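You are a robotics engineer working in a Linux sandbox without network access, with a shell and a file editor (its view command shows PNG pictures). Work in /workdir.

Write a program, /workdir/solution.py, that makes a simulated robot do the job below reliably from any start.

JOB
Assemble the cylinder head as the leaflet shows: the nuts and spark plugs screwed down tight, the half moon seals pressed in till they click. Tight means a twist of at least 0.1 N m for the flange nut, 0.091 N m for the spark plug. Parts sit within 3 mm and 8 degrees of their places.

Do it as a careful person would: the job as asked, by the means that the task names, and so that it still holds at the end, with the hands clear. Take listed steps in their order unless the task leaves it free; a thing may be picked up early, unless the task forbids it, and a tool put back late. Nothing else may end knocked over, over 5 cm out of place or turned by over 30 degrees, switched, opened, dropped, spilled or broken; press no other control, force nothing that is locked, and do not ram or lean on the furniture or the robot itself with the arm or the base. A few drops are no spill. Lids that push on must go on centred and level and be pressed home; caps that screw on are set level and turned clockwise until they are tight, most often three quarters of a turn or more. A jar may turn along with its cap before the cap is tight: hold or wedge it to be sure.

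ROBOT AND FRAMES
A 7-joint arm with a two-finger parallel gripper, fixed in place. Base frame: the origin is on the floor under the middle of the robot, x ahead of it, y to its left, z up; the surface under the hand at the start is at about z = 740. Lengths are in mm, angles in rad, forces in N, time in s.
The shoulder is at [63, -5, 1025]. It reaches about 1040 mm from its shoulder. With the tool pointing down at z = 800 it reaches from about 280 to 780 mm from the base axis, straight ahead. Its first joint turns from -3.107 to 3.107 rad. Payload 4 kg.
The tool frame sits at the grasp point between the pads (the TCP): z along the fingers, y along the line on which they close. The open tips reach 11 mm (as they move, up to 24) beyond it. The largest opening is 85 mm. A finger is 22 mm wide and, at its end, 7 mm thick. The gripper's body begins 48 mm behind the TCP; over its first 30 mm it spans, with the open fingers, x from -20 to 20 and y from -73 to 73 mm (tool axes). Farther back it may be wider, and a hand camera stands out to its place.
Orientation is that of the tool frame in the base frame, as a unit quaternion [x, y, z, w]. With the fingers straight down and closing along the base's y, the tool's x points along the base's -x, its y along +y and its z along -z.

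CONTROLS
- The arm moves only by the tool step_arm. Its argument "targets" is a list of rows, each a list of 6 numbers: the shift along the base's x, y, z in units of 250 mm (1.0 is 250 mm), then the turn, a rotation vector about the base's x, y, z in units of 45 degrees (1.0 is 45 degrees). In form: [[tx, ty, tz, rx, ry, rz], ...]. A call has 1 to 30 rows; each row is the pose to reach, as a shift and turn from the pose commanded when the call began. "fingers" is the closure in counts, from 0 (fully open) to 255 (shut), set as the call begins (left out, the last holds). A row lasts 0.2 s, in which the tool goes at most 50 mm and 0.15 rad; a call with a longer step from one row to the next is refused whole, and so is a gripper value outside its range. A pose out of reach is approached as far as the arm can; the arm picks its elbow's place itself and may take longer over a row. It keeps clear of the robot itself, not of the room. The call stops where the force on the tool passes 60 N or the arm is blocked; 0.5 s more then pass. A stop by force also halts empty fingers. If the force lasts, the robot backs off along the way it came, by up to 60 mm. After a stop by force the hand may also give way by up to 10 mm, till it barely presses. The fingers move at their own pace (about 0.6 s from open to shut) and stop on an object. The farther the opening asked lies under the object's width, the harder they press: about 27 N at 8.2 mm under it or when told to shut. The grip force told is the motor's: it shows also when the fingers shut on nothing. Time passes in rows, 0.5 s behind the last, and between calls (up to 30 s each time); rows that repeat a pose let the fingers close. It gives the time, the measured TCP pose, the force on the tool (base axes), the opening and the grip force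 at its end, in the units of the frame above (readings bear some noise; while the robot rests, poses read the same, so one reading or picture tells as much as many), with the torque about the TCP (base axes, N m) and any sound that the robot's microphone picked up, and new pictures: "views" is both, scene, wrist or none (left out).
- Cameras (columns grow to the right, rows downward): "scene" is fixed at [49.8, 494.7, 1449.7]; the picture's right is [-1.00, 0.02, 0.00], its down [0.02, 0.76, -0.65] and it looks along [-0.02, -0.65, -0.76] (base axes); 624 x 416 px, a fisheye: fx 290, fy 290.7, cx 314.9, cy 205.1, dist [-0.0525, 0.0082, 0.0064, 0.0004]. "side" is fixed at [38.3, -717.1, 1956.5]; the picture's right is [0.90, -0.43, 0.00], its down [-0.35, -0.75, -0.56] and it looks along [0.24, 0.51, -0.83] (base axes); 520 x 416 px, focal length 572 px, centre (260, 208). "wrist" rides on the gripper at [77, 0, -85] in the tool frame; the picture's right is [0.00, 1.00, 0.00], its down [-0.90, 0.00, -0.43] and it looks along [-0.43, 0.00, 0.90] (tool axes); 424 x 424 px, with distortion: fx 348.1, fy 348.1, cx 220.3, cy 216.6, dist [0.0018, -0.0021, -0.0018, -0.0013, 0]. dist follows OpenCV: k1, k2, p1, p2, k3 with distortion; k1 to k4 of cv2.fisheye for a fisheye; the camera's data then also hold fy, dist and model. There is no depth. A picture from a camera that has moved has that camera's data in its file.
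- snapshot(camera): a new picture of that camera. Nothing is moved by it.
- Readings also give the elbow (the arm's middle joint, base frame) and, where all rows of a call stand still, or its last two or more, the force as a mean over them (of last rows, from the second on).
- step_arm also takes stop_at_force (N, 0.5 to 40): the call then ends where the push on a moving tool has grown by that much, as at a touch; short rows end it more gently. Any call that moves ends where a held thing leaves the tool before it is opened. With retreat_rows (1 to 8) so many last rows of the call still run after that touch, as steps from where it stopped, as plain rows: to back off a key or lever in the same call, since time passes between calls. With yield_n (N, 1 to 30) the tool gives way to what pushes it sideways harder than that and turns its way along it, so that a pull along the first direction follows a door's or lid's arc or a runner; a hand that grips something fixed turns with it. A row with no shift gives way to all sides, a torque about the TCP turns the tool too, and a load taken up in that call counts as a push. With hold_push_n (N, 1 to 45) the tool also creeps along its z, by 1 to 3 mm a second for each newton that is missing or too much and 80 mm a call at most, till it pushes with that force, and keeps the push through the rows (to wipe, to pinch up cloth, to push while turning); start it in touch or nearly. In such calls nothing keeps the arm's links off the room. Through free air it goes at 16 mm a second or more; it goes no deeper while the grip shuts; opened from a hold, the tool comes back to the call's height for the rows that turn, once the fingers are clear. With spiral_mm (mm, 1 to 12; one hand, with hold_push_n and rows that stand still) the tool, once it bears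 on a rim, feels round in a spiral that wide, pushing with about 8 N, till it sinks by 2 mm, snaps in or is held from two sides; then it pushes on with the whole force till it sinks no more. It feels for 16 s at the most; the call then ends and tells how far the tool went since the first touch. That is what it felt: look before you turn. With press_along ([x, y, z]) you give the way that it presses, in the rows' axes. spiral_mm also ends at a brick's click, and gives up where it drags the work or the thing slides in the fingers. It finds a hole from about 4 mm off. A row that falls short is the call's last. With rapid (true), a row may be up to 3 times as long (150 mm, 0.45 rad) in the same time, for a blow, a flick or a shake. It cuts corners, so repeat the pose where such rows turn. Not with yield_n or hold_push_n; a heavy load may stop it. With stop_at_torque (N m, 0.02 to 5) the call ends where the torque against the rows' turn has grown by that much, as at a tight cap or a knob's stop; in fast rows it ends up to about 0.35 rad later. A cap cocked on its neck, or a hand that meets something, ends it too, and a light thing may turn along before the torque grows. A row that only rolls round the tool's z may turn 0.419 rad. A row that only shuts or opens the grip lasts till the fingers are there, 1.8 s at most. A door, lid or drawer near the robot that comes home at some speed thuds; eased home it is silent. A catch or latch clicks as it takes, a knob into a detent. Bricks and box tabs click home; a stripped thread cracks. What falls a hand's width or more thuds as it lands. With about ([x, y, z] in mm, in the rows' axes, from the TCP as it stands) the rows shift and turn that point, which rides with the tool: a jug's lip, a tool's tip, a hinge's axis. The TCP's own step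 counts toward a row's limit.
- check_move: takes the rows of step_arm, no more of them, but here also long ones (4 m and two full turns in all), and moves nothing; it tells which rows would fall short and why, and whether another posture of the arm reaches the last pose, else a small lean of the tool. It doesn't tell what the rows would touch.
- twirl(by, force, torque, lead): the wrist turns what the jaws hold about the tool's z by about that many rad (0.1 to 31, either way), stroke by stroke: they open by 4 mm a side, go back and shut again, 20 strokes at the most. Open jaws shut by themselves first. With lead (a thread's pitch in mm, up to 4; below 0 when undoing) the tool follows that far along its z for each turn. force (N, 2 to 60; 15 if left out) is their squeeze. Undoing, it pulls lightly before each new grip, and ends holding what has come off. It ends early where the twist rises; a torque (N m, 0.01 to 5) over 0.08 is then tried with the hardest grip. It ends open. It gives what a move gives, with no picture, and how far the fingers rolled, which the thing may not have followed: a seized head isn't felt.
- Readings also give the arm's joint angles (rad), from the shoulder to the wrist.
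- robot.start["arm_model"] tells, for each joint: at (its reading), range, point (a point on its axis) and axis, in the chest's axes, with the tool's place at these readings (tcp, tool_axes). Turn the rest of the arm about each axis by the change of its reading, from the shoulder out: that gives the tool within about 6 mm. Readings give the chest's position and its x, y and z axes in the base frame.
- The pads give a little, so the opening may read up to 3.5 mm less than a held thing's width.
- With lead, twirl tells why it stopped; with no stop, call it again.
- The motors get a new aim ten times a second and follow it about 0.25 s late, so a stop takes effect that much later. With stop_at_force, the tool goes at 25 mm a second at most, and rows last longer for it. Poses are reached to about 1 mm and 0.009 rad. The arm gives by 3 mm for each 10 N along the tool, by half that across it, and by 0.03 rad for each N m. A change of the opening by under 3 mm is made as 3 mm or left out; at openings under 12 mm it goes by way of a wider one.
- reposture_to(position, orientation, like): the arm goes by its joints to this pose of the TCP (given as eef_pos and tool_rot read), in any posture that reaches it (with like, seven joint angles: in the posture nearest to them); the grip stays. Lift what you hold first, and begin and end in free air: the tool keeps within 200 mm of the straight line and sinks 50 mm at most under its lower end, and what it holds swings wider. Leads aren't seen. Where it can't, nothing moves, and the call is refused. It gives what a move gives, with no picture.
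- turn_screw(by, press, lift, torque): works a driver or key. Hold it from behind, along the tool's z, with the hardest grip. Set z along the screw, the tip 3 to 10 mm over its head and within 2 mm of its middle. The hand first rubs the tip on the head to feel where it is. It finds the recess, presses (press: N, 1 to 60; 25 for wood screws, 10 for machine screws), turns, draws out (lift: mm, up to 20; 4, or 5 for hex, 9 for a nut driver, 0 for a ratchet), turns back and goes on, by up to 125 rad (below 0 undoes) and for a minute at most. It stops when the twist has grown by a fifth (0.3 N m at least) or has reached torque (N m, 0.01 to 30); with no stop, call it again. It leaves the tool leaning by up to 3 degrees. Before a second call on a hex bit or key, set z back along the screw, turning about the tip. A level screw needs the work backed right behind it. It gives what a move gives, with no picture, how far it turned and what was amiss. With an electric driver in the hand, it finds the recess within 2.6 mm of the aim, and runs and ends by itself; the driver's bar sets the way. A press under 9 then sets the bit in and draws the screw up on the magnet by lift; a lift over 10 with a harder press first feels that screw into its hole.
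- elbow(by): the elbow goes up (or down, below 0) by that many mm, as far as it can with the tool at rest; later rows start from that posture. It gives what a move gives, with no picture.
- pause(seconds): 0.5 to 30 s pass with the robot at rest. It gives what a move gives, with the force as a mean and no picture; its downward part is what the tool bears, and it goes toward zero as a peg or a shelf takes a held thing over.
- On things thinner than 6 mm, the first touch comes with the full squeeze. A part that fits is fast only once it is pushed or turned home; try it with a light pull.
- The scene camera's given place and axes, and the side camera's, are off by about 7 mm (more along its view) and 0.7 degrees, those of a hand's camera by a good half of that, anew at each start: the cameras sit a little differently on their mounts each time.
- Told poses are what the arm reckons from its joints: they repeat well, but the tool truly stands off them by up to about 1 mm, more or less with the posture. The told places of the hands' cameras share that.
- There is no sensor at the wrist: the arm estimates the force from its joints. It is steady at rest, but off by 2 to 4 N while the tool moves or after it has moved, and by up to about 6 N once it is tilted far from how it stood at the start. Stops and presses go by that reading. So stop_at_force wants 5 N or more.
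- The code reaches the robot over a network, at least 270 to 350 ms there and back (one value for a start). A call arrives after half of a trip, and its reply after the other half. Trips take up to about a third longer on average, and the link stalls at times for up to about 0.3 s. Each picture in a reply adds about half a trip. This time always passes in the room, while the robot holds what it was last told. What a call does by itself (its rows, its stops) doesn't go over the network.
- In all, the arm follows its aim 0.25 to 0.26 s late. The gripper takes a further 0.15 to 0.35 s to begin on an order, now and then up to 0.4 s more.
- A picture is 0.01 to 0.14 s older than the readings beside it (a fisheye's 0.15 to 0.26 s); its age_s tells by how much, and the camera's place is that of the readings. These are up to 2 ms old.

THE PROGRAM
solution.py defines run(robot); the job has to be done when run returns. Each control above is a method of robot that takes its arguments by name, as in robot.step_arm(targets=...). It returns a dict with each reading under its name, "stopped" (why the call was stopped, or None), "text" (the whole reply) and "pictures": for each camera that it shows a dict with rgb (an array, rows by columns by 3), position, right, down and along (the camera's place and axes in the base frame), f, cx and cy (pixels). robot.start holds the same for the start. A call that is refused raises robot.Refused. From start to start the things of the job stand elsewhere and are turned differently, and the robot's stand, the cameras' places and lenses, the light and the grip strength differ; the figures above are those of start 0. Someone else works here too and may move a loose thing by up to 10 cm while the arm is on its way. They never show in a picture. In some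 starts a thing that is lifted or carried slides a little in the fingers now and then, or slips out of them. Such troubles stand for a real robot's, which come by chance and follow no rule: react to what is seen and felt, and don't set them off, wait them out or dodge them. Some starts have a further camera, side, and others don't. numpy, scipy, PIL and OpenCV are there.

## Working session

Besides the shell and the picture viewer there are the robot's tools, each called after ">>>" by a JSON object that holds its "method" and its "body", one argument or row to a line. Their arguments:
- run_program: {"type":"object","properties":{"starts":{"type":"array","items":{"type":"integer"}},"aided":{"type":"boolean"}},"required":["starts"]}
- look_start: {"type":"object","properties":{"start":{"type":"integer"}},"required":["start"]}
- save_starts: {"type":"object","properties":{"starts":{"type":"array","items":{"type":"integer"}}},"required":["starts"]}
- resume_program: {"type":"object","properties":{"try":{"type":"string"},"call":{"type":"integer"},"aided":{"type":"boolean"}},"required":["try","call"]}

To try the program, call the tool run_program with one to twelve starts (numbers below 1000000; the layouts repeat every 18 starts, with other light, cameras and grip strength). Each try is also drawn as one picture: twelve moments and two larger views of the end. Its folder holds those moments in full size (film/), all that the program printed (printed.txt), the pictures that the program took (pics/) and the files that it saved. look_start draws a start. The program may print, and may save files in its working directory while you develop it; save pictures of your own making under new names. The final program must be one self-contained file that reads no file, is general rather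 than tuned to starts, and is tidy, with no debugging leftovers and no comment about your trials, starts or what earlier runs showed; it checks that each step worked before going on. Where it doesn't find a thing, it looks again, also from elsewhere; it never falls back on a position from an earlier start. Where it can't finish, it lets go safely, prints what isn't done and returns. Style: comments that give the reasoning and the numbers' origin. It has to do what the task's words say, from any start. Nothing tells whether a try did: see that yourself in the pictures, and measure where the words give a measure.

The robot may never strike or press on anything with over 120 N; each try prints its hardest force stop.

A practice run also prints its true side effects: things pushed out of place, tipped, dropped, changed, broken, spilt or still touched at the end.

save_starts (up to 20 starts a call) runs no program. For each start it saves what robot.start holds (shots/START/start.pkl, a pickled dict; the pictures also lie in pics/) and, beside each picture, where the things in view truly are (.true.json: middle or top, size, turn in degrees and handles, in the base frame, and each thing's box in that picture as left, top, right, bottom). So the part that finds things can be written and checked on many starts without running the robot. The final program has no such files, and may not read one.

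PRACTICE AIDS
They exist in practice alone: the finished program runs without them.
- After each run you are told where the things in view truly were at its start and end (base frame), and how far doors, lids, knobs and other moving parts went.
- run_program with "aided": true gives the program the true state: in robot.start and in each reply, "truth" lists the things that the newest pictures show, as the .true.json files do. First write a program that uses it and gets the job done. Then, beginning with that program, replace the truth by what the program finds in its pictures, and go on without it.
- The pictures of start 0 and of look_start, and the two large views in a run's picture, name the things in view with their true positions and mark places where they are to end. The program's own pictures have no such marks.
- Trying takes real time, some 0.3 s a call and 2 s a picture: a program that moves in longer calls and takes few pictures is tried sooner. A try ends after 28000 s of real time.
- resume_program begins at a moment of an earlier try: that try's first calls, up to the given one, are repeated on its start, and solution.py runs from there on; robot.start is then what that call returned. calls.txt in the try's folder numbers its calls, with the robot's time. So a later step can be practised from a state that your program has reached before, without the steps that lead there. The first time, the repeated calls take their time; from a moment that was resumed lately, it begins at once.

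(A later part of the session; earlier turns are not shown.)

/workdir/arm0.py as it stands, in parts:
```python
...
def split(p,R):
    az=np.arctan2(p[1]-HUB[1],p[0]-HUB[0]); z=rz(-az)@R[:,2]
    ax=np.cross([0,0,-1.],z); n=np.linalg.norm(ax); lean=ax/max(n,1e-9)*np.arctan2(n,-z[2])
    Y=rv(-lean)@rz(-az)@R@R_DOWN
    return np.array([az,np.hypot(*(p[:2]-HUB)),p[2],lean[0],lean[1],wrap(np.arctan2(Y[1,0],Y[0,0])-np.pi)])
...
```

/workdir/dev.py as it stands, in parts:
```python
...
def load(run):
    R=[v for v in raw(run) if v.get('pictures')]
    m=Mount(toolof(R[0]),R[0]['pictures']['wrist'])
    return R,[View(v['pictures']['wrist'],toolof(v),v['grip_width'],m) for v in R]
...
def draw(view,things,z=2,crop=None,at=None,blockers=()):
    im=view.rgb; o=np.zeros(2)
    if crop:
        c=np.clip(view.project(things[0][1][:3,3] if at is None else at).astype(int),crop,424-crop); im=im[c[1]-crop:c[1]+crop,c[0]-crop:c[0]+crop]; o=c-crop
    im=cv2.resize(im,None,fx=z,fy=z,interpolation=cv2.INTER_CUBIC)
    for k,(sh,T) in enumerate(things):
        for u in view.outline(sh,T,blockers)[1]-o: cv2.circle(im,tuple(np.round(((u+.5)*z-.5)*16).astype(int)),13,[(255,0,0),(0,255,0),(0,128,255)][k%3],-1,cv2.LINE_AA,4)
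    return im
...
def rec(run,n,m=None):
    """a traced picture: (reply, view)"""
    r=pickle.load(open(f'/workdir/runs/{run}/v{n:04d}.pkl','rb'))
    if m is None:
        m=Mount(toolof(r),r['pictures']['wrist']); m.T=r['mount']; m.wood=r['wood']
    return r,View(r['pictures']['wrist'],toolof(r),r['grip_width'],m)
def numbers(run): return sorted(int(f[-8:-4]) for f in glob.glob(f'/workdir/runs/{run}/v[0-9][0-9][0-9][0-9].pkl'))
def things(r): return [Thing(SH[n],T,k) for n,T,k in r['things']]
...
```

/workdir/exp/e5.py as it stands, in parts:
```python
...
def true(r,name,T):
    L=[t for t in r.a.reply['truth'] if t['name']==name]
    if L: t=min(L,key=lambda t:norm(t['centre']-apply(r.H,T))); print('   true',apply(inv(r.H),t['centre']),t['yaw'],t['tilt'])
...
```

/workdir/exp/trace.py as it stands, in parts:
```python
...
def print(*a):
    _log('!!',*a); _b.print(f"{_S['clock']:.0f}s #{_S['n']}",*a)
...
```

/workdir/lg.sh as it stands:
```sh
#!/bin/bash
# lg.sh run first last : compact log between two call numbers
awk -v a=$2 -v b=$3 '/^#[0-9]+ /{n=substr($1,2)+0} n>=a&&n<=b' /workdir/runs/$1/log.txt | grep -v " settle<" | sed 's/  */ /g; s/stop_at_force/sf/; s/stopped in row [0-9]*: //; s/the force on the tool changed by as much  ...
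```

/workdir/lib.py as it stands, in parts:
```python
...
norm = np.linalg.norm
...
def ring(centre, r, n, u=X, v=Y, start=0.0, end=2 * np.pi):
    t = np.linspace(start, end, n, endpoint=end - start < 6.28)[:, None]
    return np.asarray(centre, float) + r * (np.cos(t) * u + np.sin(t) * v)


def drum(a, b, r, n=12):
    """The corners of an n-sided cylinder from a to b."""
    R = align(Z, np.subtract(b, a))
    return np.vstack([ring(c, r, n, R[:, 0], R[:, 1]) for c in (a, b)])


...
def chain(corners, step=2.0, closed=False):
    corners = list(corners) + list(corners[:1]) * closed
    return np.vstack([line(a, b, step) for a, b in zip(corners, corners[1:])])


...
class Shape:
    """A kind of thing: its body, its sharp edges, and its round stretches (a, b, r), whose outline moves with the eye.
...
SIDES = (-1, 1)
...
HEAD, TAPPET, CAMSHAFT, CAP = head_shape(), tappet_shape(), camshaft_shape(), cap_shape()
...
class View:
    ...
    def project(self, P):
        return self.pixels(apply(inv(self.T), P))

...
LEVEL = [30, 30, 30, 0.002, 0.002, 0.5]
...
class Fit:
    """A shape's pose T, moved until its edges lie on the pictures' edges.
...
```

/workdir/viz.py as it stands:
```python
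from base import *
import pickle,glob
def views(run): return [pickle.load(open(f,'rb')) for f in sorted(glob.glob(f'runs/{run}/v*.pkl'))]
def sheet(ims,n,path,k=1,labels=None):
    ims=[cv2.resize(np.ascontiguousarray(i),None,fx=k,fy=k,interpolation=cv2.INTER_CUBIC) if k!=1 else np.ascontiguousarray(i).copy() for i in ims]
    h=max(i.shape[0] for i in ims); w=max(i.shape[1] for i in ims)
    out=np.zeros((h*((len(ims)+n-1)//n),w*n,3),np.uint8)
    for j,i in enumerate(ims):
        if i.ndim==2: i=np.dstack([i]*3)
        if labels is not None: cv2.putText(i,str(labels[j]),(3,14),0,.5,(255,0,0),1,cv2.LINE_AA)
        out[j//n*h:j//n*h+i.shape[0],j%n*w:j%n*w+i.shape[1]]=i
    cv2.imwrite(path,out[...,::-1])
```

```bash
cd /workdir && ls runs/011_start0 | head -5; ls runs/011_start0/film; ./lg.sh 011_start0 0 60 200 | cut -c1-200 | head -90
```

```text
calls.txt
film
film.png
log.txt
pics
00_0s.png
01_34s.png
02_102s.png
03_149s.png
04_214s.png
05_298s.png
06_509s.png
07_857s.png
08_1144s.png
09_1362s.png
10_1601s.png
11_1884s.png
#1 4s look_from_above<sweep<survey 14 [61.2 432.1 1066.4] F [0.3 -0.6 -0.1] w 85.3 PIC
#2 6s look_from_above<sweep<survey 8 [315.4 348.7 1065.6] F [-1.4 -0.6 0.5] w 85.3 PIC
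#3 9s look_from_above<sweep<survey 8 [471.1 131.9 1066.7] F [-1.3 0.2 -0.7] w 85.3 PIC
#4 12s look_from_above<sweep<survey 8 [470.4 -134.3 1065.4] F [0. 0.3 0.5] w 85.3 PIC
#5 14s look_from_above<sweep<survey 8 [312.8 -350.5 1066.3] F [0.1 0.8 -0.6] w 85.3 PIC
#6 17s look_from_above<sweep<survey 8 [58.8 -431.6 1066.2] F [-0.2 -0.1 1.3] w 85.3 PIC
#7 23s look_from_above<sweep<survey 11 [480.4 -498.1 1060.7] F [-2.1 1.6 0.2] w 85.3 PIC
#8 25s look_from_above<sweep<survey 9 [663.6 -242.6 1061.9] F [0. 1.4 0.3] w 85.3 PIC
#9 28s look_from_above<sweep<survey 9 [708. 69.3 1061.6] F [-0.9 -1. -0.9] w 85.3 PIC
#10 31s look_from_above<sweep<survey 9 [599.5 364.7 1061.3] F [-0.7 -0.4 -0.3] w 85.3 PIC
#11 34s look_from_above<sweep<survey 9 [363.6 575.1 1061.6] F [-0.3 -0.8 -0.2] w 85.3 PIC
#12 37s look_from_above<survey 11 [365.3 141.9 991.5] F [-1. 0.1 0.5] w 85.3 PIC
#13 41s look_from_above<survey 15 [372.5 103.8 998.7] F [-1. 0.1 -1.1] w 85.3 PIC
#14 43s look_from_above<survey 6 [463.7 -27.1 981.8] F [-0.3 -0.1 0.2] w 85.3 PIC
#15 47s look_from_above<survey 14 [388. -72. 991.7] F [0.1 -0.2 0.4] w 85.3 PIC
 fit survey cylinder head n4 d=[-1.4 0.4 -0. 0. 0. -0.1] m0.77 seen2419
 scan: tappet [367.5 660.9 769. 4.6 1.1 -0.] m0.40 TRUE d=[107.5 -303.9 -8.] yaw -95.0 tilt 0 bearing cap [244.4 -235.7 754.1 -164.7 77.3 -164.2] m0.35 TRUE d=[39.6 -93.3 -5.1] yaw 0.0 tilt 0 bearing 
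 survey: [-1. 0.8 -0.1 0.1 0.4 -0.] 
 cylinder head [364.7 31.8 740.5 0. 0. 96.6] m1.00 TRUE d=[24.3 2.2 62.5] yaw 97.0 tilt 0 
 leaflet [634.2 -33.5 740. 0. -0. -87.7] m0.85 
 camshaft's board [450.5 -233.5 740.2 0. 0. 0.2] m0.80 
 plugs' board [441. 324.4 740.1 0. -0. -94.9] m0.89 
 camshaft [450.3 -234.2 780.9 0. -0.1 0.2] m0.73 TRUE d=[-0.3 -0.8 0.1] yaw 0.0 tilt 0 
 tappet [367.5 660.9 769. 4.6 1.1 -0.] m0.40 TRUE d=[107.5 -303.9 -8.] yaw -95.0 tilt 0 
 bearing cap [244.4 -235.7 754.1 -164.7 77.3 -164.2] m0.35 TRUE d=[39.6 -93.3 -5.1] yaw 0.0 tilt 0 
 bearing cap [532.5 -309.8 758. -0.4 1.3 68.1] m0.77 TRUE d=[-0.5 -1.2 0.] yaw -112.0 tilt 0 
 bearing cap [284.8 -328.4 750. -0. -0.4 -0.1] m0.77 TRUE d=[-0.8 -0.6 -1.] yaw 0.0 tilt 0 
 tappet [450. 295.9 761.2 -0.4 -0.5 1.9] m0.67 TRUE d=[1. 0.1 -0.2] yaw 65.0 tilt 0 
 tappet [403.6 292.1 761.6 -0.1 -0.1 11.9] m0.66 TRUE d=[0.4 -0.1 -0.6] yaw -95.0 tilt 0 
 half moon seal [523. 219.3 747.5 43.4 89. -54.1] m0.69 TRUE d=[1. -0.3 0.5] yaw -94.0 tilt 90 
 tappet [474.3 356.4 761.4 0.7 -0.5 -6.4] m0.68 TRUE d=[0.7 0.6 -0.4] yaw -95.0 tilt 0 
 spark plug [625.9 676.8 747.5 89.5 0.1 -177.5] m0.47 TRUE d=[-290.9 -307.8 34.5] yaw -95.0 tilt 0 
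 bearing cap [246.2 -302.4 758.6 167. 78.1 167.2] m0.29 TRUE d=[37.8 -26.6 -9.6] yaw 0.0 tilt 0 
 tappet [405.4 336. 760.8 -1.7 -0.4 -5.8] m0.66 TRUE d=[0.6 -0. 0.2] yaw -175.0 tilt 0 
 flange nut [540.6 -82.8 745.5 0.1 0.1 -3.4] m0.82 TRUE d=[0.4 -0.2 -0.5] yaw 86.0 tilt 0 
 half moon seal [580.5 113.4 747.7 -0.8 0.5 129.] m0.70 TRUE d=[0.5 -0.4 1.3] yaw 129.0 tilt 0 
 flange nut [577.6 -356.7 755.8 -0.3 -0. 32.9] m0.78 TRUE d=[-0.6 -1.3 -1.8] yaw -117.0 tilt 0 
 flange nut [456.7 -329.9 755.5 0.5 -0.2 35.8] m0.72 TRUE d=[-0.7 -1.1 -1.5] yaw -54.0 tilt 0 
 spark plug [328.8 298.5 783. 0.3 -0. 55.1] m0.68 TRUE d=[0.2 0.5 -1.] yaw -95.0 tilt 0 
 flange nut [375.2 -425.1 745.1 178.4 -13.6 -2.8] m0.74 TRUE d=[-1.2 -0.9 -0.1] yaw -72.0 tilt 0 
 flange nut [430.4 -669.7 746. 174. 4.4 37.6] m0.31 TRUE d=[-56.4 243.7 -1.] yaw -72.0 tilt 0 
 spark plug [334.8 368.2 783.5 0.3 -1. 55.7] m0.69 TRUE d=[0.2 0.8 -1.5] yaw -95.0 tilt 0 
 bearing cap [219. -289.4 756.6 -128.7 75.1 139.3] m0.35 TRUE d=[65. -39.6 -7.6] yaw 0.0 tilt 0 
#16 82s go<look<find 21 [116. -80.6 193.2] F [-0.6 0.9 -0.8] w 85.3 
#17 86s go<look<find 15 [312.5 -141.7 95.9] F [0.4 1.5 -0.5] w 85.3 PIC
#18 90s go<look<find 17 [312.1 -151.4 94.4] F [-0.2 0.4 -0.3] w 85.3 PIC
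 review: was tappet [474.3 356.4 761.4 0.7 -0.5 -6.4] m0.68 TRUE d=[0.7 0.6 -0.4] yaw -95.0 tilt 0 
 now tappet [473.7 356.2 760.7 -0. 0. -40.4] m0.69 TRUE d=[1.3 0.8 0.3] yaw -95.0 tilt 0
 direct: (array([0. , -0. , 26.9, 180. , 0. , 75.]), 38)
#19 95s go<pick 2 {'fingers': 141} [309.1 -145.5 70.3] F [0.7 0.1 0.2] w 38.4 PIC
 fit pick tappet n1 d=[0. -0.5 -0.1 -0. -0.3 3.1] m0.72 seen87
#22 99s pick 5 {'sf': 8} [310.4 -144.8 24.2] F [-0.1 0. 0.3] w 38.4 
#25 104s jaws<pick 1 {'fingers': 207} [310. -145.5 23.3] F [-0.3 0. 0.3] w 27.5 PIC
 in_hand: [-0.7 0.2 -0.4 -0.3 -0.4 0.] m0.72 TRUE d=[1.4 -0.5 0.3] yaw -95.0 tilt 0
#26 105s pick 3 [310. -145.1 53.2] F [1. 1.9 -0.7] w 27.5 
#27 111s go<set_in 27 [-103.8 -0.8 112.7] F [1. 1.4 -1.6] w 27.5 PIC
 fit set_in cylinder head n1 d=[1.1 0. 0.2 -0. 0. -0.1] m0.64 seen180
 in_hand: [-0.7 0.2 -0.7 -0. -1. 0.] m0.78 TRUE d=[0.6 -0.7 -0.2] yaw 147.0 tilt 0
#31 118s set_in 7 {'sf': 6} [-102.8 0.2 75.1] F [2.4 -0.4 0.1] w 27.5 TOUCH
#32 119s jaws<release 1 {'fingers': 141} [-104. 0.4 76.2] F [1.3 0.2 -0.2] w 38.4
#33 120s release 3 [-103.5 0.1 121.5] F [2. -0.4 -1.] w 38.4 
#34 122s go<look<measure_head 3 [-154.8 5.7 200.4] F [0.4 0.3 -0.3] w 85.3 PIC
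#35 126s go<look<measure_head 13 [-106.2 -27. 208.3] F [-0.4 2.6 -0.7] w 85.3 PIC
 fit measure_head cylinder head n2 d=[0.6 -0.2 0.1 0. 0. -0.] m0.75 seen1005
 fit measure_head cylinder head n1 d=[0. 0. 0. -0. 0. -0.] m0.74 seen626
 fit measure_head cylinder head n1 d=[-0. -0. -0. 0. -0. 0.] m0.76 seen379
 measure_head: [364.9 32.4 740.6 0. 0. 96.6] TRUE d=[0.8 -1.1 -0.1] yaw 97.0 tilt 0
 examine: tappet [-0.3 -0.1 0.1 -0.9 -0.2 9.2] TRUE d=[0.3 -0.9 -0.6] yaw 147.0 tilt 0
#36 130s go<look<find 13 [253.1 -119.2 94.6] F [0.9 0.8 -0.] w 85.3 PIC
#37 134s go<look<find 13 [271.2 -106. 91.5] F [0.7 -0.4 -0.8] w 85.3 PIC
 review: was tappet [449.4 295.7 760.8 -0.6 0.3 -1.9] m0.70 TRUE d=[1.6 0.3 0.2] yaw 65.0 tilt 0 
 now tappet [449.5 295.8 760.9 -0. 0. -17.5] m0.73 TRUE d=[1.5 0.2 0.1] yaw 65.0 tilt 0
 direct: (array([0. , 0. , 26.9, 180. , 0. , 60.]), 38)
#38 139s go<pick 12 {'fingers': 141} [251.7 -114.2 69.2] F [-0.1 0.9 -0.3] w 38.4 PIC
 fit pick tappet n1 d=[-0.3 -0.2 -0.1 -0.1 -0.3 1.1] m0.69 seen88
#40 142s pick 5 {'sf': 8} [252.5 -114.5 24.7] F [0.2 0.3 0.9] w 38.4 
#44 147s jaws<pick 1 {'fingers': 207} [251.9 -114.1 23.4] F [-0.3 0.1 0.4] w 27.9 PIC
 in_hand: [-0.4 0.1 -0.3 0.2 -0.7 -0.] m0.75 TRUE d=[1.5 0.1 0.1] yaw 65.0 tilt 0
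#45 149s pick 3 [251.2 -113.5 53.2] F [0.2 0.3 -1.8] w 27.9 
#46 155s go<set_in 26 [-46.3 -0.3 112.8] F [0.1 0.3 -0.3] w 27.9 PIC
 fit set_in cylinder head n1 d=[-0. 0.6 0.2 -0. 0. -0.] m0.68 seen257
 in_hand: [-0.4 0.1 -0.5 0.4 -1.1 -0.] m0.65 TRUE d=[1.5 -1.1 -0.4] yaw -61.0 tilt 1
#50 162s set_in 7 {'sf': 6} [-46.7 0.2 75.5] F [-0.3 1.1 -0.4] w 27.9 TOUCH
#51 163s jaws<release 1 {'fingers': 141} [-46.7 0.2 76.4] F [-0.1 1.1 -0.8] w 37.7
#52 164s release 4 [-46.6 -0.2 121.3] F [0.3 0.9 -1.6] w 37.7 
#53 166s go<look<measure_head 3 [-98.4 6.4 199.9] F [-0.2 1. -1.8] w 84.7 PIC
#54 170s go<look<measure_head 13 [-50. -27.5 208.7] F [-0.3 0. -0.] w 84.7 PIC
 fit measure_head cylinder head n2 d=[-0.4 0.2 0.1 0. 0. -0.] m0.75 seen1154
 fit measure_head cylinder head n1 d=[0. 0. 0. -0. 0. -0.] m0.74 seen623
 fit measure_head cylinder head n1 d=[-0. -0. -0. 0. -0. 0.] m0.77 seen531
```

View /workdir/start0/pics/000_side.png

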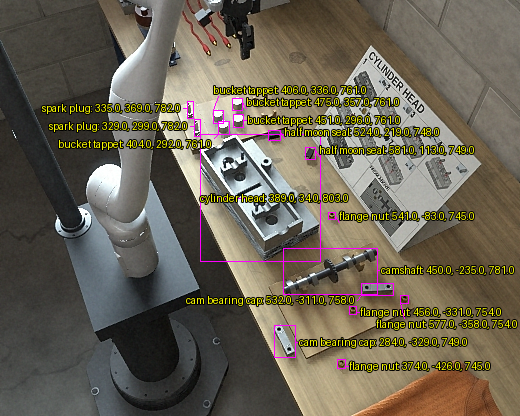

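```bash
cd /workdir && grep -n "twirl" runs/011_start0/log.txt | cut -c1-330 | head -8; echo; grep -n "twirl" runs/011_start0/log.txt | cut -c1-330 | tail -4; echo; grep -B8 -m1 "twirl" runs/011_start0/log.txt | cut -c1-220; python - <<'E'
import glob,json
for f in sorted(glob.glob('/workdir/shots/*/pics/*side.true.json'))[:60]:
    j=json.load(open(f)); j=j if isinstance(j,list) else j['things']
    print(f.split('/')[3],[t['centre'][2] for t in j if t['name']=='cylinder head'],end='; ')
E
```

```text
304:#177 510s tighten twirl {'by': 31, 'torque': 0.15, 'lead': 1.25} [-73.9 -24.5 124.1] F [-0.7  0.3 -0.6] w 20.4  mean force: [-0.32, -0.76, -0.63] fingers rolled: 16.406 strokes: 6
305:#178 582s tighten twirl {'by': 31, 'torque': 0.15, 'lead': 1.25} [-73.6 -23.8 120.2] F [ 0.3 -0.1 -0.8] w 21.1  mean force: [0.42, 0.21, -0.98] fingers rolled: 15.708 strokes: 6
306:#179 621s tighten twirl {'by': 31, 'torque': 0.15, 'lead': 1.25} [-74.2 -24.7 118.9] F [ 0.1 -0.3 -2.6] w 21.1  mean force: [0.31, 0.11, -2.55] fingers rolled: 5.62 strokes: 4 stopped: the twist at the wrist rose to the torque asked for
382:#228 786s tighten twirl {'by': 31, 'torque': 0.15, 'lead': 1.25} [-74.8  25.  123.7] F [-0.3 -0.8 -1.4] w 21.1  mean force: [0.82, -0.29, -1.57] fingers rolled: 16.581 strokes: 6
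383:#229 857s tighten twirl {'by': 31, 'torque': 0.15, 'lead': 1.25} [-74.4  25.1 119.6] F [ 0.2  0.6 -0.3] w 21.1  mean force: [-0.48, 0.07, -0.41] fingers rolled: 15.708 strokes: 6
384:#230 895s tighten twirl {'by': 31, 'torque': 0.15, 'lead': 1.25} [-74.8  25.4 118.7] F [-0.8 -0.1 -1.6] w 21.1  mean force: [0.17, -0.7, -1.47] fingers rolled: 5.166 strokes: 4 stopped: the twist at the wrist rose to the torque asked for
436:#264 1073s tighten twirl {'by': 31, 'torque': 0.15, 'lead': 1.25} [ 75.  -24.7 124.9] F [ 0.2 -0.5 -1.7] w 21.1  mean force: [0.45, 0.26, -1.81] fingers rolled: 16.93 strokes: 6
437:#265 1144s tighten twirl {'by': 31, 'torque': 0.15, 'lead': 1.25} [ 74.9 -24.4 121.2] F [-0.2 -0.5 -3. ] w 21.1  mean force: [0.42, -0.09, -3.06] fingers rolled: 15.708 strokes: 6

608:#376 1663s tighten twirl {'by': 31, 'torque': 0.135, 'lead': 1.25} [-59.6 -85.9  87.1] F [-0.4 -0.1 -2.4] w 16.3  mean force: [0.14, -0.43, -2.51] fingers rolled: 16.581 strokes: 6
609:#377 1715s tighten twirl {'by': 31, 'torque': 0.135, 'lead': 1.25} [-58.8 -85.8  85. ] F [-0.7 -0.8 -3. ] w 17.3  mean force: [0.94, -0.57, -2.97] fingers rolled: 8.325 strokes: 5 stopped: the twist at the wrist rose to the torque asked for
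642:#397 1816s tighten twirl {'by': 31, 'torque': 0.135, 'lead': 1.25} [ 60.  -85.1  86.4] F [-0.5 -0.3 -2.5] w 16.3  mean force: [0.35, -0.48, -2.53] fingers rolled: 16.232 strokes: 6
643:#398 1868s tighten twirl {'by': 31, 'torque': 0.135, 'lead': 1.25} [ 59.6 -85.6  84.4] F [ 0.7  0.6 -3. ] w 17.3  mean force: [-0.8, 0.73, -3.06] fingers rolled: 8.762 strokes: 5 stopped: the twist at the wrist rose to the torque asked for

#171 437s pick<fetch 3  [-409.6 -165.4   42.8] F [ 0.9 -0.8 -1.6] w 12.9 
#172 441s go<set_in 19  [-74.7 -23.9 152.5] F [-1.1 -0.4 -0.3] w 12.9 PIC
      fit set_in cylinder head n1 d=[ 0.5  0.3 -0.   0.  -0.  -0. ] m0.73 seen253
   in_hand (0.0s cpu): [-0.4  0.1 -0.2  0.3 -0.7  0. ] m0.79 TRUE d=[ 1.1 -0.7 -0.1] yaw -114.0 tilt 0
#173 443s settle<set_in 2  [-75.4 -24.7 132. ] F [ 0.6 -0.4 -0.4] w 12.9 
#174 444s settle<set_in 2  [-73.8 -24.9 132.2] F [ 0.4  0.3 -0.7] w 12.9 
#175 445s settle<set_in 2  [-74.7 -25.1 132.4] F [ 0.2 -0.  -0.9] w 12.9 
#176 447s set_in 3 {'stop_at_force': 6} [-74.2 -24.4 127.6] F [ 0.  -0.5  0.1] w 12.9  stopped in row 3: the force on the tool changed by as much as was asked
#177 510s tighten twirl {'by': 31, 'torque': 0.15, 'lead': 1.25} [-73.9 -24.5 124.1] F [-0.7  0.3 -0.6] w 20.4  mean force: [-0.32, -0.76, -0.63] fingers rolled: 16.406 strokes: 6
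0 [803.0]; 1 [803.0]; 10 [803.0]; 11 [803.0]; 12 [803.0]; 13 [803.0]; 14 [803.0]; 15 [803.0]; 16 [803.0]; 17 [803.0]; 2 [803.0]; 3 [803.0]; 4 [803.0]; 5 [803.0]; 6 [803.0]; 7 [803.0]; 8 [803.0]; 9 [803.0]; 
```

```bash
cd /workdir && grep -h "^!!" runs/011_start*/log.txt; grep -h -B3 -A3 "left the tool" runs/011_start*/log.txt | grep -v "^ *fit\|in_hand" | cut -c1-230 | head -50
```

```text
!! the flange nut is not in the jaws
!! the flange nut is not in the jaws
!! end
!! the tappet is not in the jaws
!! the tappet stopped 3 mm above its seat
!! end
!! the tappet is not in the jaws
!! the jaws did not shut on the flange nut as they should
!! the hand can't get to the flange nut's place
!! the hand can't get to the flange nut's place
!! the hand can't get to the flange nut's place
!! the hand can't get to the flange nut's place
!! the hand can't get to the flange nut's place
!! the hand can't get to the flange nut's place
!! the hand can't get to the flange nut's place
!! the hand can't get to the flange nut's place
!! the hand can't get to the flange nut's place
!! the hand can't get to the flange nut's place
!! Not finished: a flange nut could not be fitted
!! end
!! the hand can't get to the flange nut's place
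!! the hand can't get to the flange nut's place
!! the hand can't get to the flange nut's place
!! the hand can't get to the flange nut's place
!! the hand can't get to the flange nut's place
!! the hand can't get to the flange nut's place
!! the hand can't get to the flange nut's place
!! the hand can't get to the flange nut's place
!! the hand can't get to the flange nut's place
!! the hand can't get to the flange nut's place
!! Not finished: a flange nut could not be fitted
!! end
!! the tappet is not in the jaws
!! the bearing cap is no longer where it was
!! end
!! the hand can't get to the flange nut's place
!! the hand can't get to the flange nut's place
!! the hand can't get to the flange nut's place
!! the flange nut is not in the jaws
!! the hand can't get to the flange nut's place
!! the hand can't get to the flange nut's place
!! a flange nut lies where the hand can't get at it
!! the hand can't get to the flange nut's place
!! the hand can't get to the flange nut's place
!! the hand can't get to the flange nut's place
!! the hand can't get to the flange nut's place
!! Not finished: a flange nut could not be fitted
!! end
#193 654s jaws<pick<fetch 1 {'fingers': 252} [-369.6  -48.1   12.6] F [-0.2  0.3 -1.7] w 12.9 PIC mean force: [-0.3, -0.15, -1.7]
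#194 655s pick<fetch 3  [-370.   -48.3   42.5] F [ 0.2 -0.1 -2.5] w 12.9 
#195 657s go<set_in 17  [-369.   -48.5  110.9] F [-0.3 -0.1 -1.8] w 0.0 PIC stopped in row 3: the held thing left the tool
!! the flange nut is not in the jaws
#196 658s recover 2  [-369.2  -48.6  141.4] F [ 0.4  0.3 -1.9] w 0.0 
#197 661s go<look<find 12 {'fingers': 0} [-456.3   42.2   70.5] F [-0.6 -0.3 -1.9] w 85.3 PIC
--
#207 681s jaws<pick<fetch 1 {'fingers': 252} [-454.1   43.3    2.3] F [ 0.  -0.  -0.7] w 12.9 PIC mean force: [0.0, -0.04, -0.66]
#208 683s pick<fetch 3  [-454.2   43.    33.6] F [ 0.8  0.3 -2.4] w 12.9 
#209 686s go<set_in 19  [-272.    34.2  151. ] F [-0.7 -0.6 -2. ] w 0.0 PIC heard: thud stopped in row 12: the held thing left the tool
!! the flange nut is not in the jaws
#210 688s recover 2  [-272.2   34.4  181.4] F [-0.4  0.2 -1.9] w 0.0 
#211 691s go<look<find 11 {'fingers': 0} [-133.4 -163.5   70.3] F [ 0.5 -0.3 -0.8] w 85.3 PIC
--
#46 153s jaws<pick<fetch 1 {'fingers': 207} [-270.3   30.2   23.7] F [ 1.4 -0.8  2.1] w 27.7 PIC mean force: [-0.75, -1.45, 2.1]
#47 155s pick<fetch 3  [-270.2   30.3   53.3] F [ 0.3 -1.2 -0.3] w 27.7 
#48 157s go<set_in 25  [-269.9   31.   157.1] F [ 1.4 -0.2 -0.2] w 15.6 PIC stopped in row 4: the held thing left the tool
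!! the tappet is not in the jaws
#49 158s recover 2  [-269.6   31.1  187.7] F [ 1.3 -1.7  0.6] w 15.6 
#50 160s go<look<find 7 {'fingers': 0} [-356.7  -18.3   94.3] F [ 1.2 -0.3  0.5] w 85.1 PIC
--
#47 141s jaws<pick<fetch 1 {'fingers': 207} [-244.6   36.8   23.6] F [-0.4  1.2  2. ] w 27.6 PIC mean force: [0.35, 1.18, 1.93]
#48 143s pick<fetch 3  [-244.7   36.9   54. ] F [-0.9  0.4 -1.5] w 27.6 
#49 145s go<set_in 19  [-245.    36.9  149.1] F [ 0.3 -0.6 -0.4] w 15.9 PIC stopped in row 4: the held thing left the tool
!! the tappet is not in the jaws
#50 146s recover 3  [-244.8   36.8  179.7] F [ 0.1 -0.7 -1.2] w 15.9 
#51 149s go<look<find 7 {'fingers': 0} [-329.6   -7.5   95.1] F [ 0.4 -0.7 -0.1] w 85.2 PIC
--
#65 195s settle<pick<fetch 2  [-311.4    9.6   24. ] F [-1.6 -1.   0.9] w 37.5 
#66 197s jaws<pick<fetch 1 {'fingers': 207} [-311.3    9.7   23.2] F [-1.8 -0.4  0.8] w 28.0 PIC mean force: [-0.5, 1.81, 0.76]
#67 199s pick<fetch 3  [-311.     9.3   52.8] F [ 0.6 -0.9  0.2] w 15.7  stopped in row 3: the held thing left the tool
!! the tappet is not in the jaws
#68 200s recover 3  [-311.1    9.3   83. ] F [-2.2 -1.2 -0.6] w 15.7 
#69 202s go<look<find 3 {'fingers': 0} [-302.9  -45.3   97.3] F [-0.9 -0.6  0. ] w 85.1 PIC
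--
#218 521s pick<fetch 3  [-270.4    5.4   43.8] F [ 1.1  2.2 -1.4] w 13.3 
!! the hand can't get to the flange nut's place
#219 523s recover 3  [-269.8    5.4   74.1] F [-0.3  2.1  1.3] w 0.0  stopped in row 3: the held thing left the tool
!! the flange nut is not in the jaws
#220 528s go<look<find 21 {'fingers': 0} [ 267.7 -184.8   68.6] F [1.3 2.2 1.5] w 84.9 PIC
#221 532s go<look<find 13 {'fingers': 0} [ 275.6 -199.6   70.8] F [-0.4  2.1  2.9] w 84.9 PIC
```

```bash
cd /workdir && grep -h "fit measure_head cylinder head n2" runs/011_start*/log.txt | sed 's/.* m0/0/; s/ seen.*//' | sort -n | sed -n '1,5p;$p' | tr '\n' ' '; echo; grep -h "fit set_in" runs/011_start*/log.txt | sed 's/.* m0/0/; s/ seen.*//' | sort -n | sed -n '1,5p;$p' | tr '\n' ' '; echo; grep -h "examine" runs/011_start*/log.txt | grep -v "^#" | sed 's/  */ /g; s/(.*cpu)//' | sort -k3,3 | awk 'NR%3==0' | cut -c1-130; grep -h -i "stopped" runs/00[89]*/printed.txt runs/010*/printed.txt | grep -i "twirl\|rolled" | cut -c1-260 | tail -8; grep -n -B4 "was camshaft" runs/011_start0/log.txt | cut -c1-100
```

```text
0.55 0.57 0.58 0.58 0.59 0.77 
0.49 0.51 0.54 0.56 0.57 0.80 
 examine : bearing cap [ 0.8 -0.1 -0.3 -0.2 -0.4 -0.1] TRUE d=[ 0.9 1.1 -0.6] yaw 97.0 tilt 0
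 examine : bearing cap [-0.2 -0.2 0.5 0.1 1.5 0.2] TRUE d=[-0.4 0.1 -0.6] yaw -33.0 tilt 0
 examine : bearing cap [-0.3 0. -0. -0.6 -0.1 -0.4] TRUE d=[ 0.6 -1.7 -0.6] yaw -83.0 tilt 0
 examine : bearing cap [-1.3 0.3 1.2 -0.5 8.5 0.1] TRUE d=[-0.4 0. -0.5] yaw -34.0 tilt 0
 examine : camshaft [-0. -0.1 -0.6 -0.1 0.1 -0.1] TRUE d=[ 0.1 -0.3 -0.2] yaw 93.0 tilt 0
 examine : camshaft [-0.7 0.1 0. 0.1 -0.1 -0. ] TRUE d=[ 0.1 1.2 -2.6] yaw 83.0 tilt 1
 examine : flange nut [ 0.2 -0. 0.5 -0.1 -1. 49.3] TRUE d=[-0.7 0.5 -0.8] yaw -72.0 tilt 0
 examine : flange nut [ 0.2 -0.2 0.6 -0.6 -2.4 -12.1] TRUE d=[ 0.1 -0.3 1.2] yaw -7.0 tilt 0
 examine : flange nut [ 0.3 -0.2 0. -0.6 -1.8 -12.2] TRUE d=[ 0.9 -0.3 0.9] yaw -128.0 tilt 0
 examine : flange nut [ 0.4 -0.4 0.5 -1.3 -1.6 -11.2] TRUE d=[-0.2 0.1 0. ] yaw 45.0 tilt 0
 examine : flange nut [-0.2 0.1 0.3 0.1 -0.4 47.2] TRUE d=[ 0.7 -0.2 -0.1] yaw 54.0 tilt 0
 examine : half moon seal [ 0.2 -0.2 0.1 0.3 0.3 -0.2] TRUE d=[ 0.1 -0.6 1.4] yaw 95.0 tilt 0
 examine : half moon seal [-0.3 0.4 0.1 0.1 -0.2 -0.1] TRUE d=[ 0.8 -1.4 0.2] yaw 97.0 tilt 0
 examine : spark plug [ 0.1 -0.1 -0.3 0.2 -0.1 35.2] TRUE d=[ 0.5 -0.5 0.3] yaw -139.0 tilt 0
 examine : spark plug [-0.2 0. -0.3 -0.1 0.1 36.3] TRUE d=[ 1. -0.2 -0.3] yaw -136.0 tilt 0
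 examine : tappet [ 0. 0.2 -1.1 1.2 0.3 1.2] TRUE d=[ 0.2 0.2 -2.8] yaw 137.0 tilt 0
 examine : tappet [ 0.2 -0.1 0. -0.7 -1.4 -9.3] TRUE d=[ 0.3 0. -0.4] yaw -45.0 tilt 0
 examine : tappet [ 0.2 0.3 0.1 0.1 -1.8 -9.4] TRUE d=[ 0.5 0.5 -1.6] yaw -47.0 tilt 0
 examine : tappet [-0.1 -0.3 -0.9 -1.4 -0.6 5.6] TRUE d=[ 0.1 0.1 -1.5] yaw -81.0 tilt 0
 examine : tappet [-0.1 0.1 -0.1 -0.2 1.7 4.3] TRUE d=[ 0.6 -0.5 0.2] yaw 138.0 tilt 0
 examine : tappet [-0.2 0.2 -0.5 -0.1 0.7 -6.5] TRUE d=[ 0.6 -0.6 0.2] yaw 66.0 tilt 0
 examine : tappet [-0.3 0.2 -0.3 1.5 1.8 -5.9] TRUE d=[ 0.3 -0.5 -2.5] yaw -36.0 tilt 0
 examine : tappet [-0.6 -0.1 -0.6 0.7 1.6 6.5] TRUE d=[ 0.6 -0.3 -0.3] yaw 131.0 tilt 0
176-   examine (0.2s cpu): tappet [-0.1 -0.1 -1.1 -0.9  1.   4.5] TRUE d=[ 1.   0.1 -0.9] yaw -34.0 
177-#97 270s go<look<find 10 {'fingers': 0} [-303.4  -93.1  206.4] F [ 0.6  0.8 -0.6] w 85.3 PIC
178-#98 273s go<look<find 13 {'fingers': 0} [-339.9   -4.4  191.9] F [ 0.6  0.1 -0.9] w 85.3 PIC
179-   scan (4.4s cpu):
180:   review (4.9s cpu): was camshaft [ 450.3 -234.2  780.9    0.    -0.1    0.2] m0.73 TRUE d=[-0.
```

>>> {"method": "save_starts", "body": {
  "starts": [118,219,320,421]
}}

```text
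shots/118: start.pkl, pics/000_scene.true.json, pics/000_wrist.true.json, pics/000_side.true.json
shots/219: start.pkl, pics/000_scene.true.json, pics/000_wrist.true.json, pics/000_side.true.json
shots/320: start.pkl, pics/000_scene.true.json, pics/000_wrist.true.json, pics/000_side.true.json
shots/421: start.pkl, pics/000_scene.true.json, pics/000_wrist.true.json, pics/000_side.true.json
```

```bash
cd /workdir && python - <<'E'
import glob,json
for s in (10,118,219,320,421):
    j=json.load(open(glob.glob(f'/workdir/shots/{s}/pics/*side.true.json')[0])); j=j if isinstance(j,list) else j['things']
    print(s,[t['centre'] for t in j if t['name']=='cylinder head'],[ (t['centre'],t['size']) for t in j if t['name']=='camshaft'])
from dev import *
ims=[]
for run in ('011_start0','011_start3'):
    k=0
    for n in numbers(run):
        r,v=rec(run,n)
        t=[t for t in things(r) if t.shape is CAMSHAFT]
        if t and 'find' in r['tag'] and norm(v.project(t[0].at)-212)<25 and k<2:
            ims.append(draw(v,[(CAMSHAFT,t[0].T)],z=2)[:,:]); k+=1; print(run,n)
cv2.imwrite('tmp/a.png',np.vstack([np.hstack(ims[:2]),np.hstack(ims[2:4])])[:,:,::-1])
E
ls runs; grep -h -i "rolled" runs/0{08,09,10}*/*.txt | cut -c1-260 | tail -8
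```

```text
10 [[464.0, 230.0, 803.0]] [([696.0, 81.0, 781.0], [240.0, 57.0, 57.0])]
118 [[464.0, 230.0, 803.0]] [([696.0, 81.0, 781.0], [240.0, 57.0, 57.0])]
219 [[410.0, -17.0, 803.0]] [([450.0, -235.0, 781.0], [240.0, 57.0, 57.0])]
320 [[380.0, 401.0, 803.0]] [([526.0, 210.0, 781.0], [240.0, 57.0, 57.0])]
421 [[441.0, -119.0, 803.0]] [([450.0, -385.0, 781.0], [240.0, 57.0, 57.0])]
011_start0 97
011_start0 98
011_start3 94
011_start3 95
002_start1
003_start9
004_start9
005_start0
006_start0
006_start1
006_start2
006_start3
006_start4
006_start5
006_start6
006_start7
006_start8
007_start10
007_start11
007_start12
007_start13
007_start14
007_start15
007_start16
007_start17
007_start9
008_start9
009_start9
010_start9
011_start0
011_start13
011_start14
011_start3
011_start5
011_start9
tq0.3      t=678.7 [-59.13 -88.82  90.08] F [0.87 1.56 4.2 ] Tz 0.04 w 16.7 0.0 mean force: [1.66, -0.89, 4.16] stops so far: 1, the hardest at 60 N fingers rolled: 3.002 strokes: 3
tq0.5      t=703.5 [-59.15 -88.18  90.46] F [0.4  2.48 1.7 ] Tz -0.04 w 16.1 0.0 mean force: [2.57, -0.33, 1.61] stops so far: 1, the hardest at 60 N fingers rolled: 3.002 strokes: 3
tq0.15     t=748.3 [-74.48 -27.84 118.71] F [2.75 3.59 2.1 ] Tz -0.05 w 13.9 0.1 mean force: [3.44, -2.25, 2.56] stops so far: 1, the hardest at 60 N fingers rolled: 3.002 strokes: 5
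tq0.2      t=768.5 [-74.94 -27.99 118.91] F [1.48 4.24 2.11] Tz -0.03 w 13.9 0.0 mean force: [4.07, -1.24, 2.19] stops so far: 1, the hardest at 60 N fingers rolled: 3.002 strokes: 3
tq0.3      t=787.2 [-76.33 -27.44 118.91] F [2.2  2.31 1.9 ] Tz -0.02 w 13.9 0.0 mean force: [2.84, -2.4, 1.75] stops so far: 1, the hardest at 60 N fingers rolled: 3.002 strokes: 2
tq0.5      t=813.1 [-75.21 -27.16 119.12] F [2.07 1.51 1.1 ] Tz 0.19 w 13.9 0.1 mean force: [1.33, -1.65, 1.58] stops so far: 1, the hardest at 60 N fingers rolled: 3.002 strokes: 3
tq1        t=837.9 [-75.19 -27.67 119.61] F [1.49 2.04 2.2 ] Tz 0.03 w 13.9 0.1 mean force: [2.41, -1.32, 2.23] stops so far: 1, the hardest at 60 N fingers rolled: 3.002 strokes: 3
tq2        t=862.7 [-75.42 -27.29 119.92] F [2.55 3.49 2.5 ] Tz -0.03 w 14.3 0.1 mean force: [3.51, -2.29, 2.32] stops so far: 1, the hardest at 60 N fingers rolled: 3.002 strokes: 3
```

View /workdir/tmp/a.png

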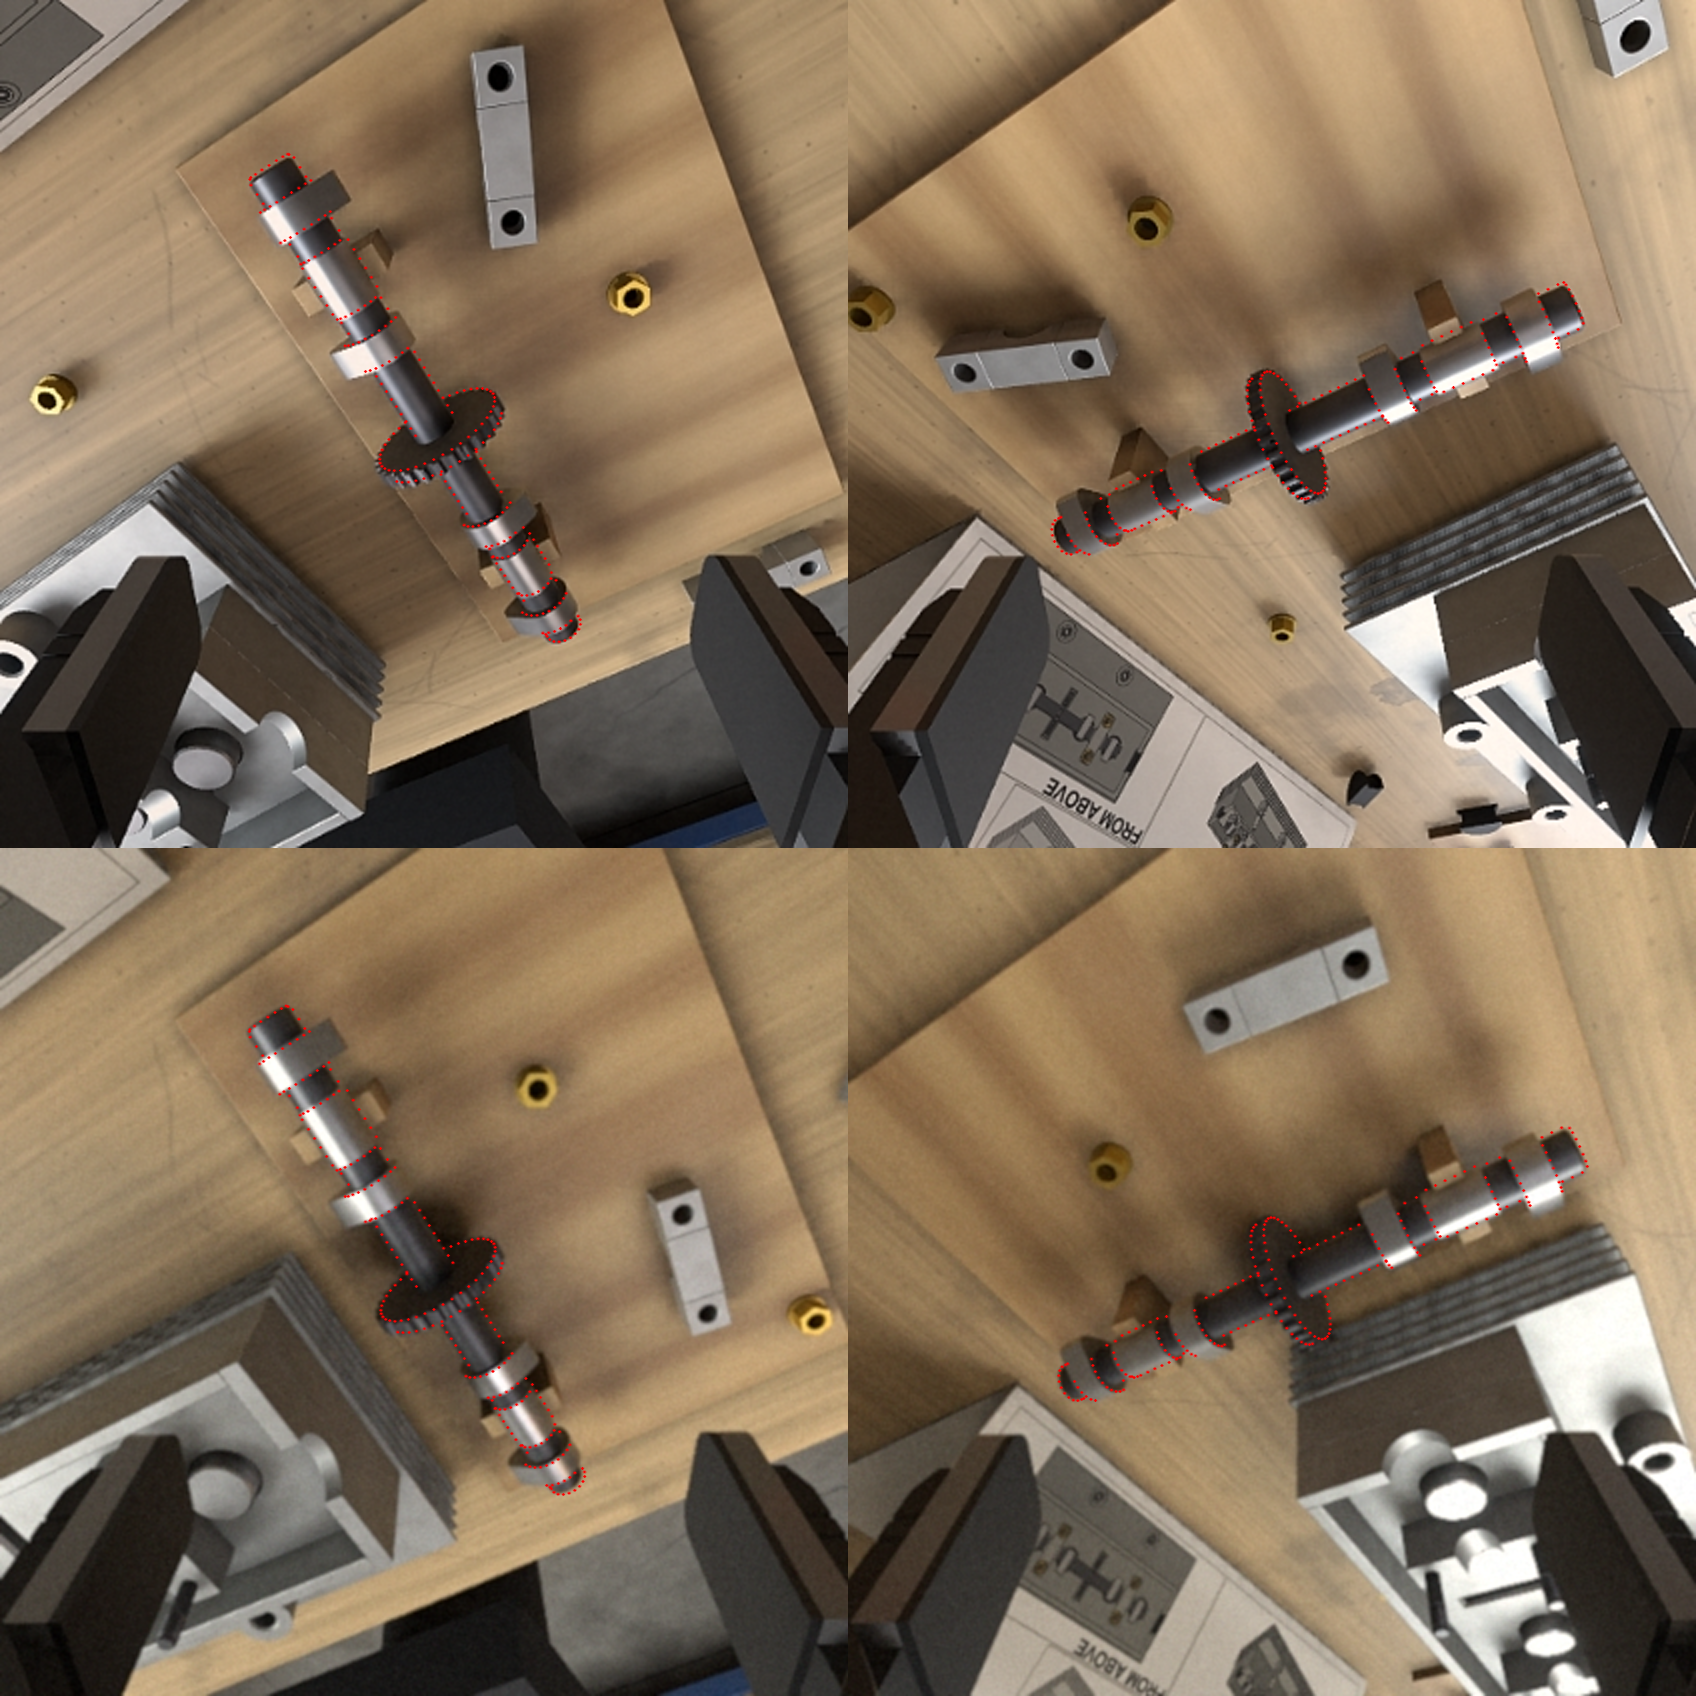

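```bash
cd /workdir && cat > exp/t14.py <<'E'
import sys; sys.path.insert(0,'/workdir')
from dev import *
def cam(D,rn,base=13):
    a=np.arccos((base-rn)/(D-rn))
    pieces=[drum(X*-3,X*3,28.5),drum(X*-120,X*120,9,8)]; edges=[];rounds=[]
    for s in SIDES:
        for (x0,x1),k in (((41,53),-1),((97,109),1)):
            u=Y*s*k
            prof=lambda x,n=6:np.vstack([ring(X*x,base,2*n,u,Z,a,2*np.pi-a),ring(X*x+u*(D-rn),rn,n,u,Z,-a,a)])
            pieces.append(np.vstack([prof(s*x0),prof(s*x1)]))
            edges+=[chain(prof(s*x),2,True) for x in (x0,x1)]
    return Shape('c',pieces,edges,[],4)
data=[]
for run in ('011_start0','011_start3','011_start5','011_start9','011_start13','011_start14'):
    V=[]
    for n in numbers(run):
        r,v=rec(run,n,V[0].mount if V else None)
        t=[t for t in things(r) if t.shape is CAMSHAFT]
        if t and 'find' in r['tag'] and norm(v.project(t[0].at)-212)<25 and len(V)<2: V.append(v);T=t[0].T
    T=Fit(CAMSHAFT,T,V,LEVEL).T; data.append((T,V))
for base in (12.5,13,13.5):
  for D in (19,20,21,22,23):
    print(base,D,[round(np.mean([Fit(cam(D,rn,base),T,V,[.1]*3+[.001]*3,(2,2)).match for T,V in data]),3) for rn in (4,5,6,7,8)])
E
python exp/t14.py
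```

```text
12.5 19 [np.float64(0.412), np.float64(0.421), np.float64(0.429), np.float64(0.388), np.float64(0.398)]
12.5 20 [np.float64(0.401), np.float64(0.411), np.float64(0.418), np.float64(0.382), np.float64(0.392)]
12.5 21 [np.float64(0.394), np.float64(0.401), np.float64(0.411), np.float64(0.376), np.float64(0.384)]
12.5 22 [np.float64(0.384), np.float64(0.392), np.float64(0.403), np.float64(0.37), np.float64(0.378)]
12.5 23 [np.float64(0.379), np.float64(0.386), np.float64(0.394), np.float64(0.363), np.float64(0.37)]
13 19 [np.float64(0.448), np.float64(0.454), np.float64(0.463), np.float64(0.438), np.float64(0.4)]
13 20 [np.float64(0.436), np.float64(0.446), np.float64(0.42), np.float64(0.383), np.float64(0.392)]
13 21 [np.float64(0.43), np.float64(0.402), np.float64(0.41), np.float64(0.378), np.float64(0.386)]
13 22 [np.float64(0.384), np.float64(0.392), np.float64(0.404), np.float64(0.371), np.float64(0.379)]
13 23 [np.float64(0.38), np.float64(0.387), np.float64(0.396), np.float64(0.366), np.float64(0.375)]
13.5 19 [np.float64(0.433), np.float64(0.438), np.float64(0.451), np.float64(0.454), np.float64(0.422)]
13.5 20 [np.float64(0.429), np.float64(0.434), np.float64(0.438), np.float64(0.447), np.float64(0.381)]
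13.5 21 [np.float64(0.418), np.float64(0.422), np.float64(0.435), np.float64(0.403), np.float64(0.374)]
13.5 22 [np.float64(0.406), np.float64(0.421), np.float64(0.425), np.float64(0.359), np.float64(0.37)]
13.5 23 [np.float64(0.406), np.float64(0.412), np.float64(0.383), np.float64(0.358), np.float64(0.366)]
```

```bash
cd /workdir && sed -i 's/(((41,53),-1),((97,109),1))/(((41,53),1),((97,109),-1))/; s/\[round(np.mean(\(.*\)),3) for rn/[float(round(np.mean(\1),3)) for rn/; s/for base in (12.5,13,13.5)/for base in (13,)/' exp/t14.py && cat >> exp/t14.py <<'E'
T,V=data[0]
cv2.imwrite('tmp/a.png',np.hstack([draw(v,[(cam(21,6),T)],z=3,crop=140) for v in V])[:,:,::-1])
E
python exp/t14.py
```

```text
13 19 [0.699, 0.703, 0.7, 0.684, 0.66]
13 20 [0.684, 0.68, 0.657, 0.619, 0.602]
13 21 [0.64, 0.612, 0.6, 0.546, 0.54]
13 22 [0.585, 0.576, 0.571, 0.516, 0.515]
13 23 [0.554, 0.55, 0.548, 0.497, 0.496]
```

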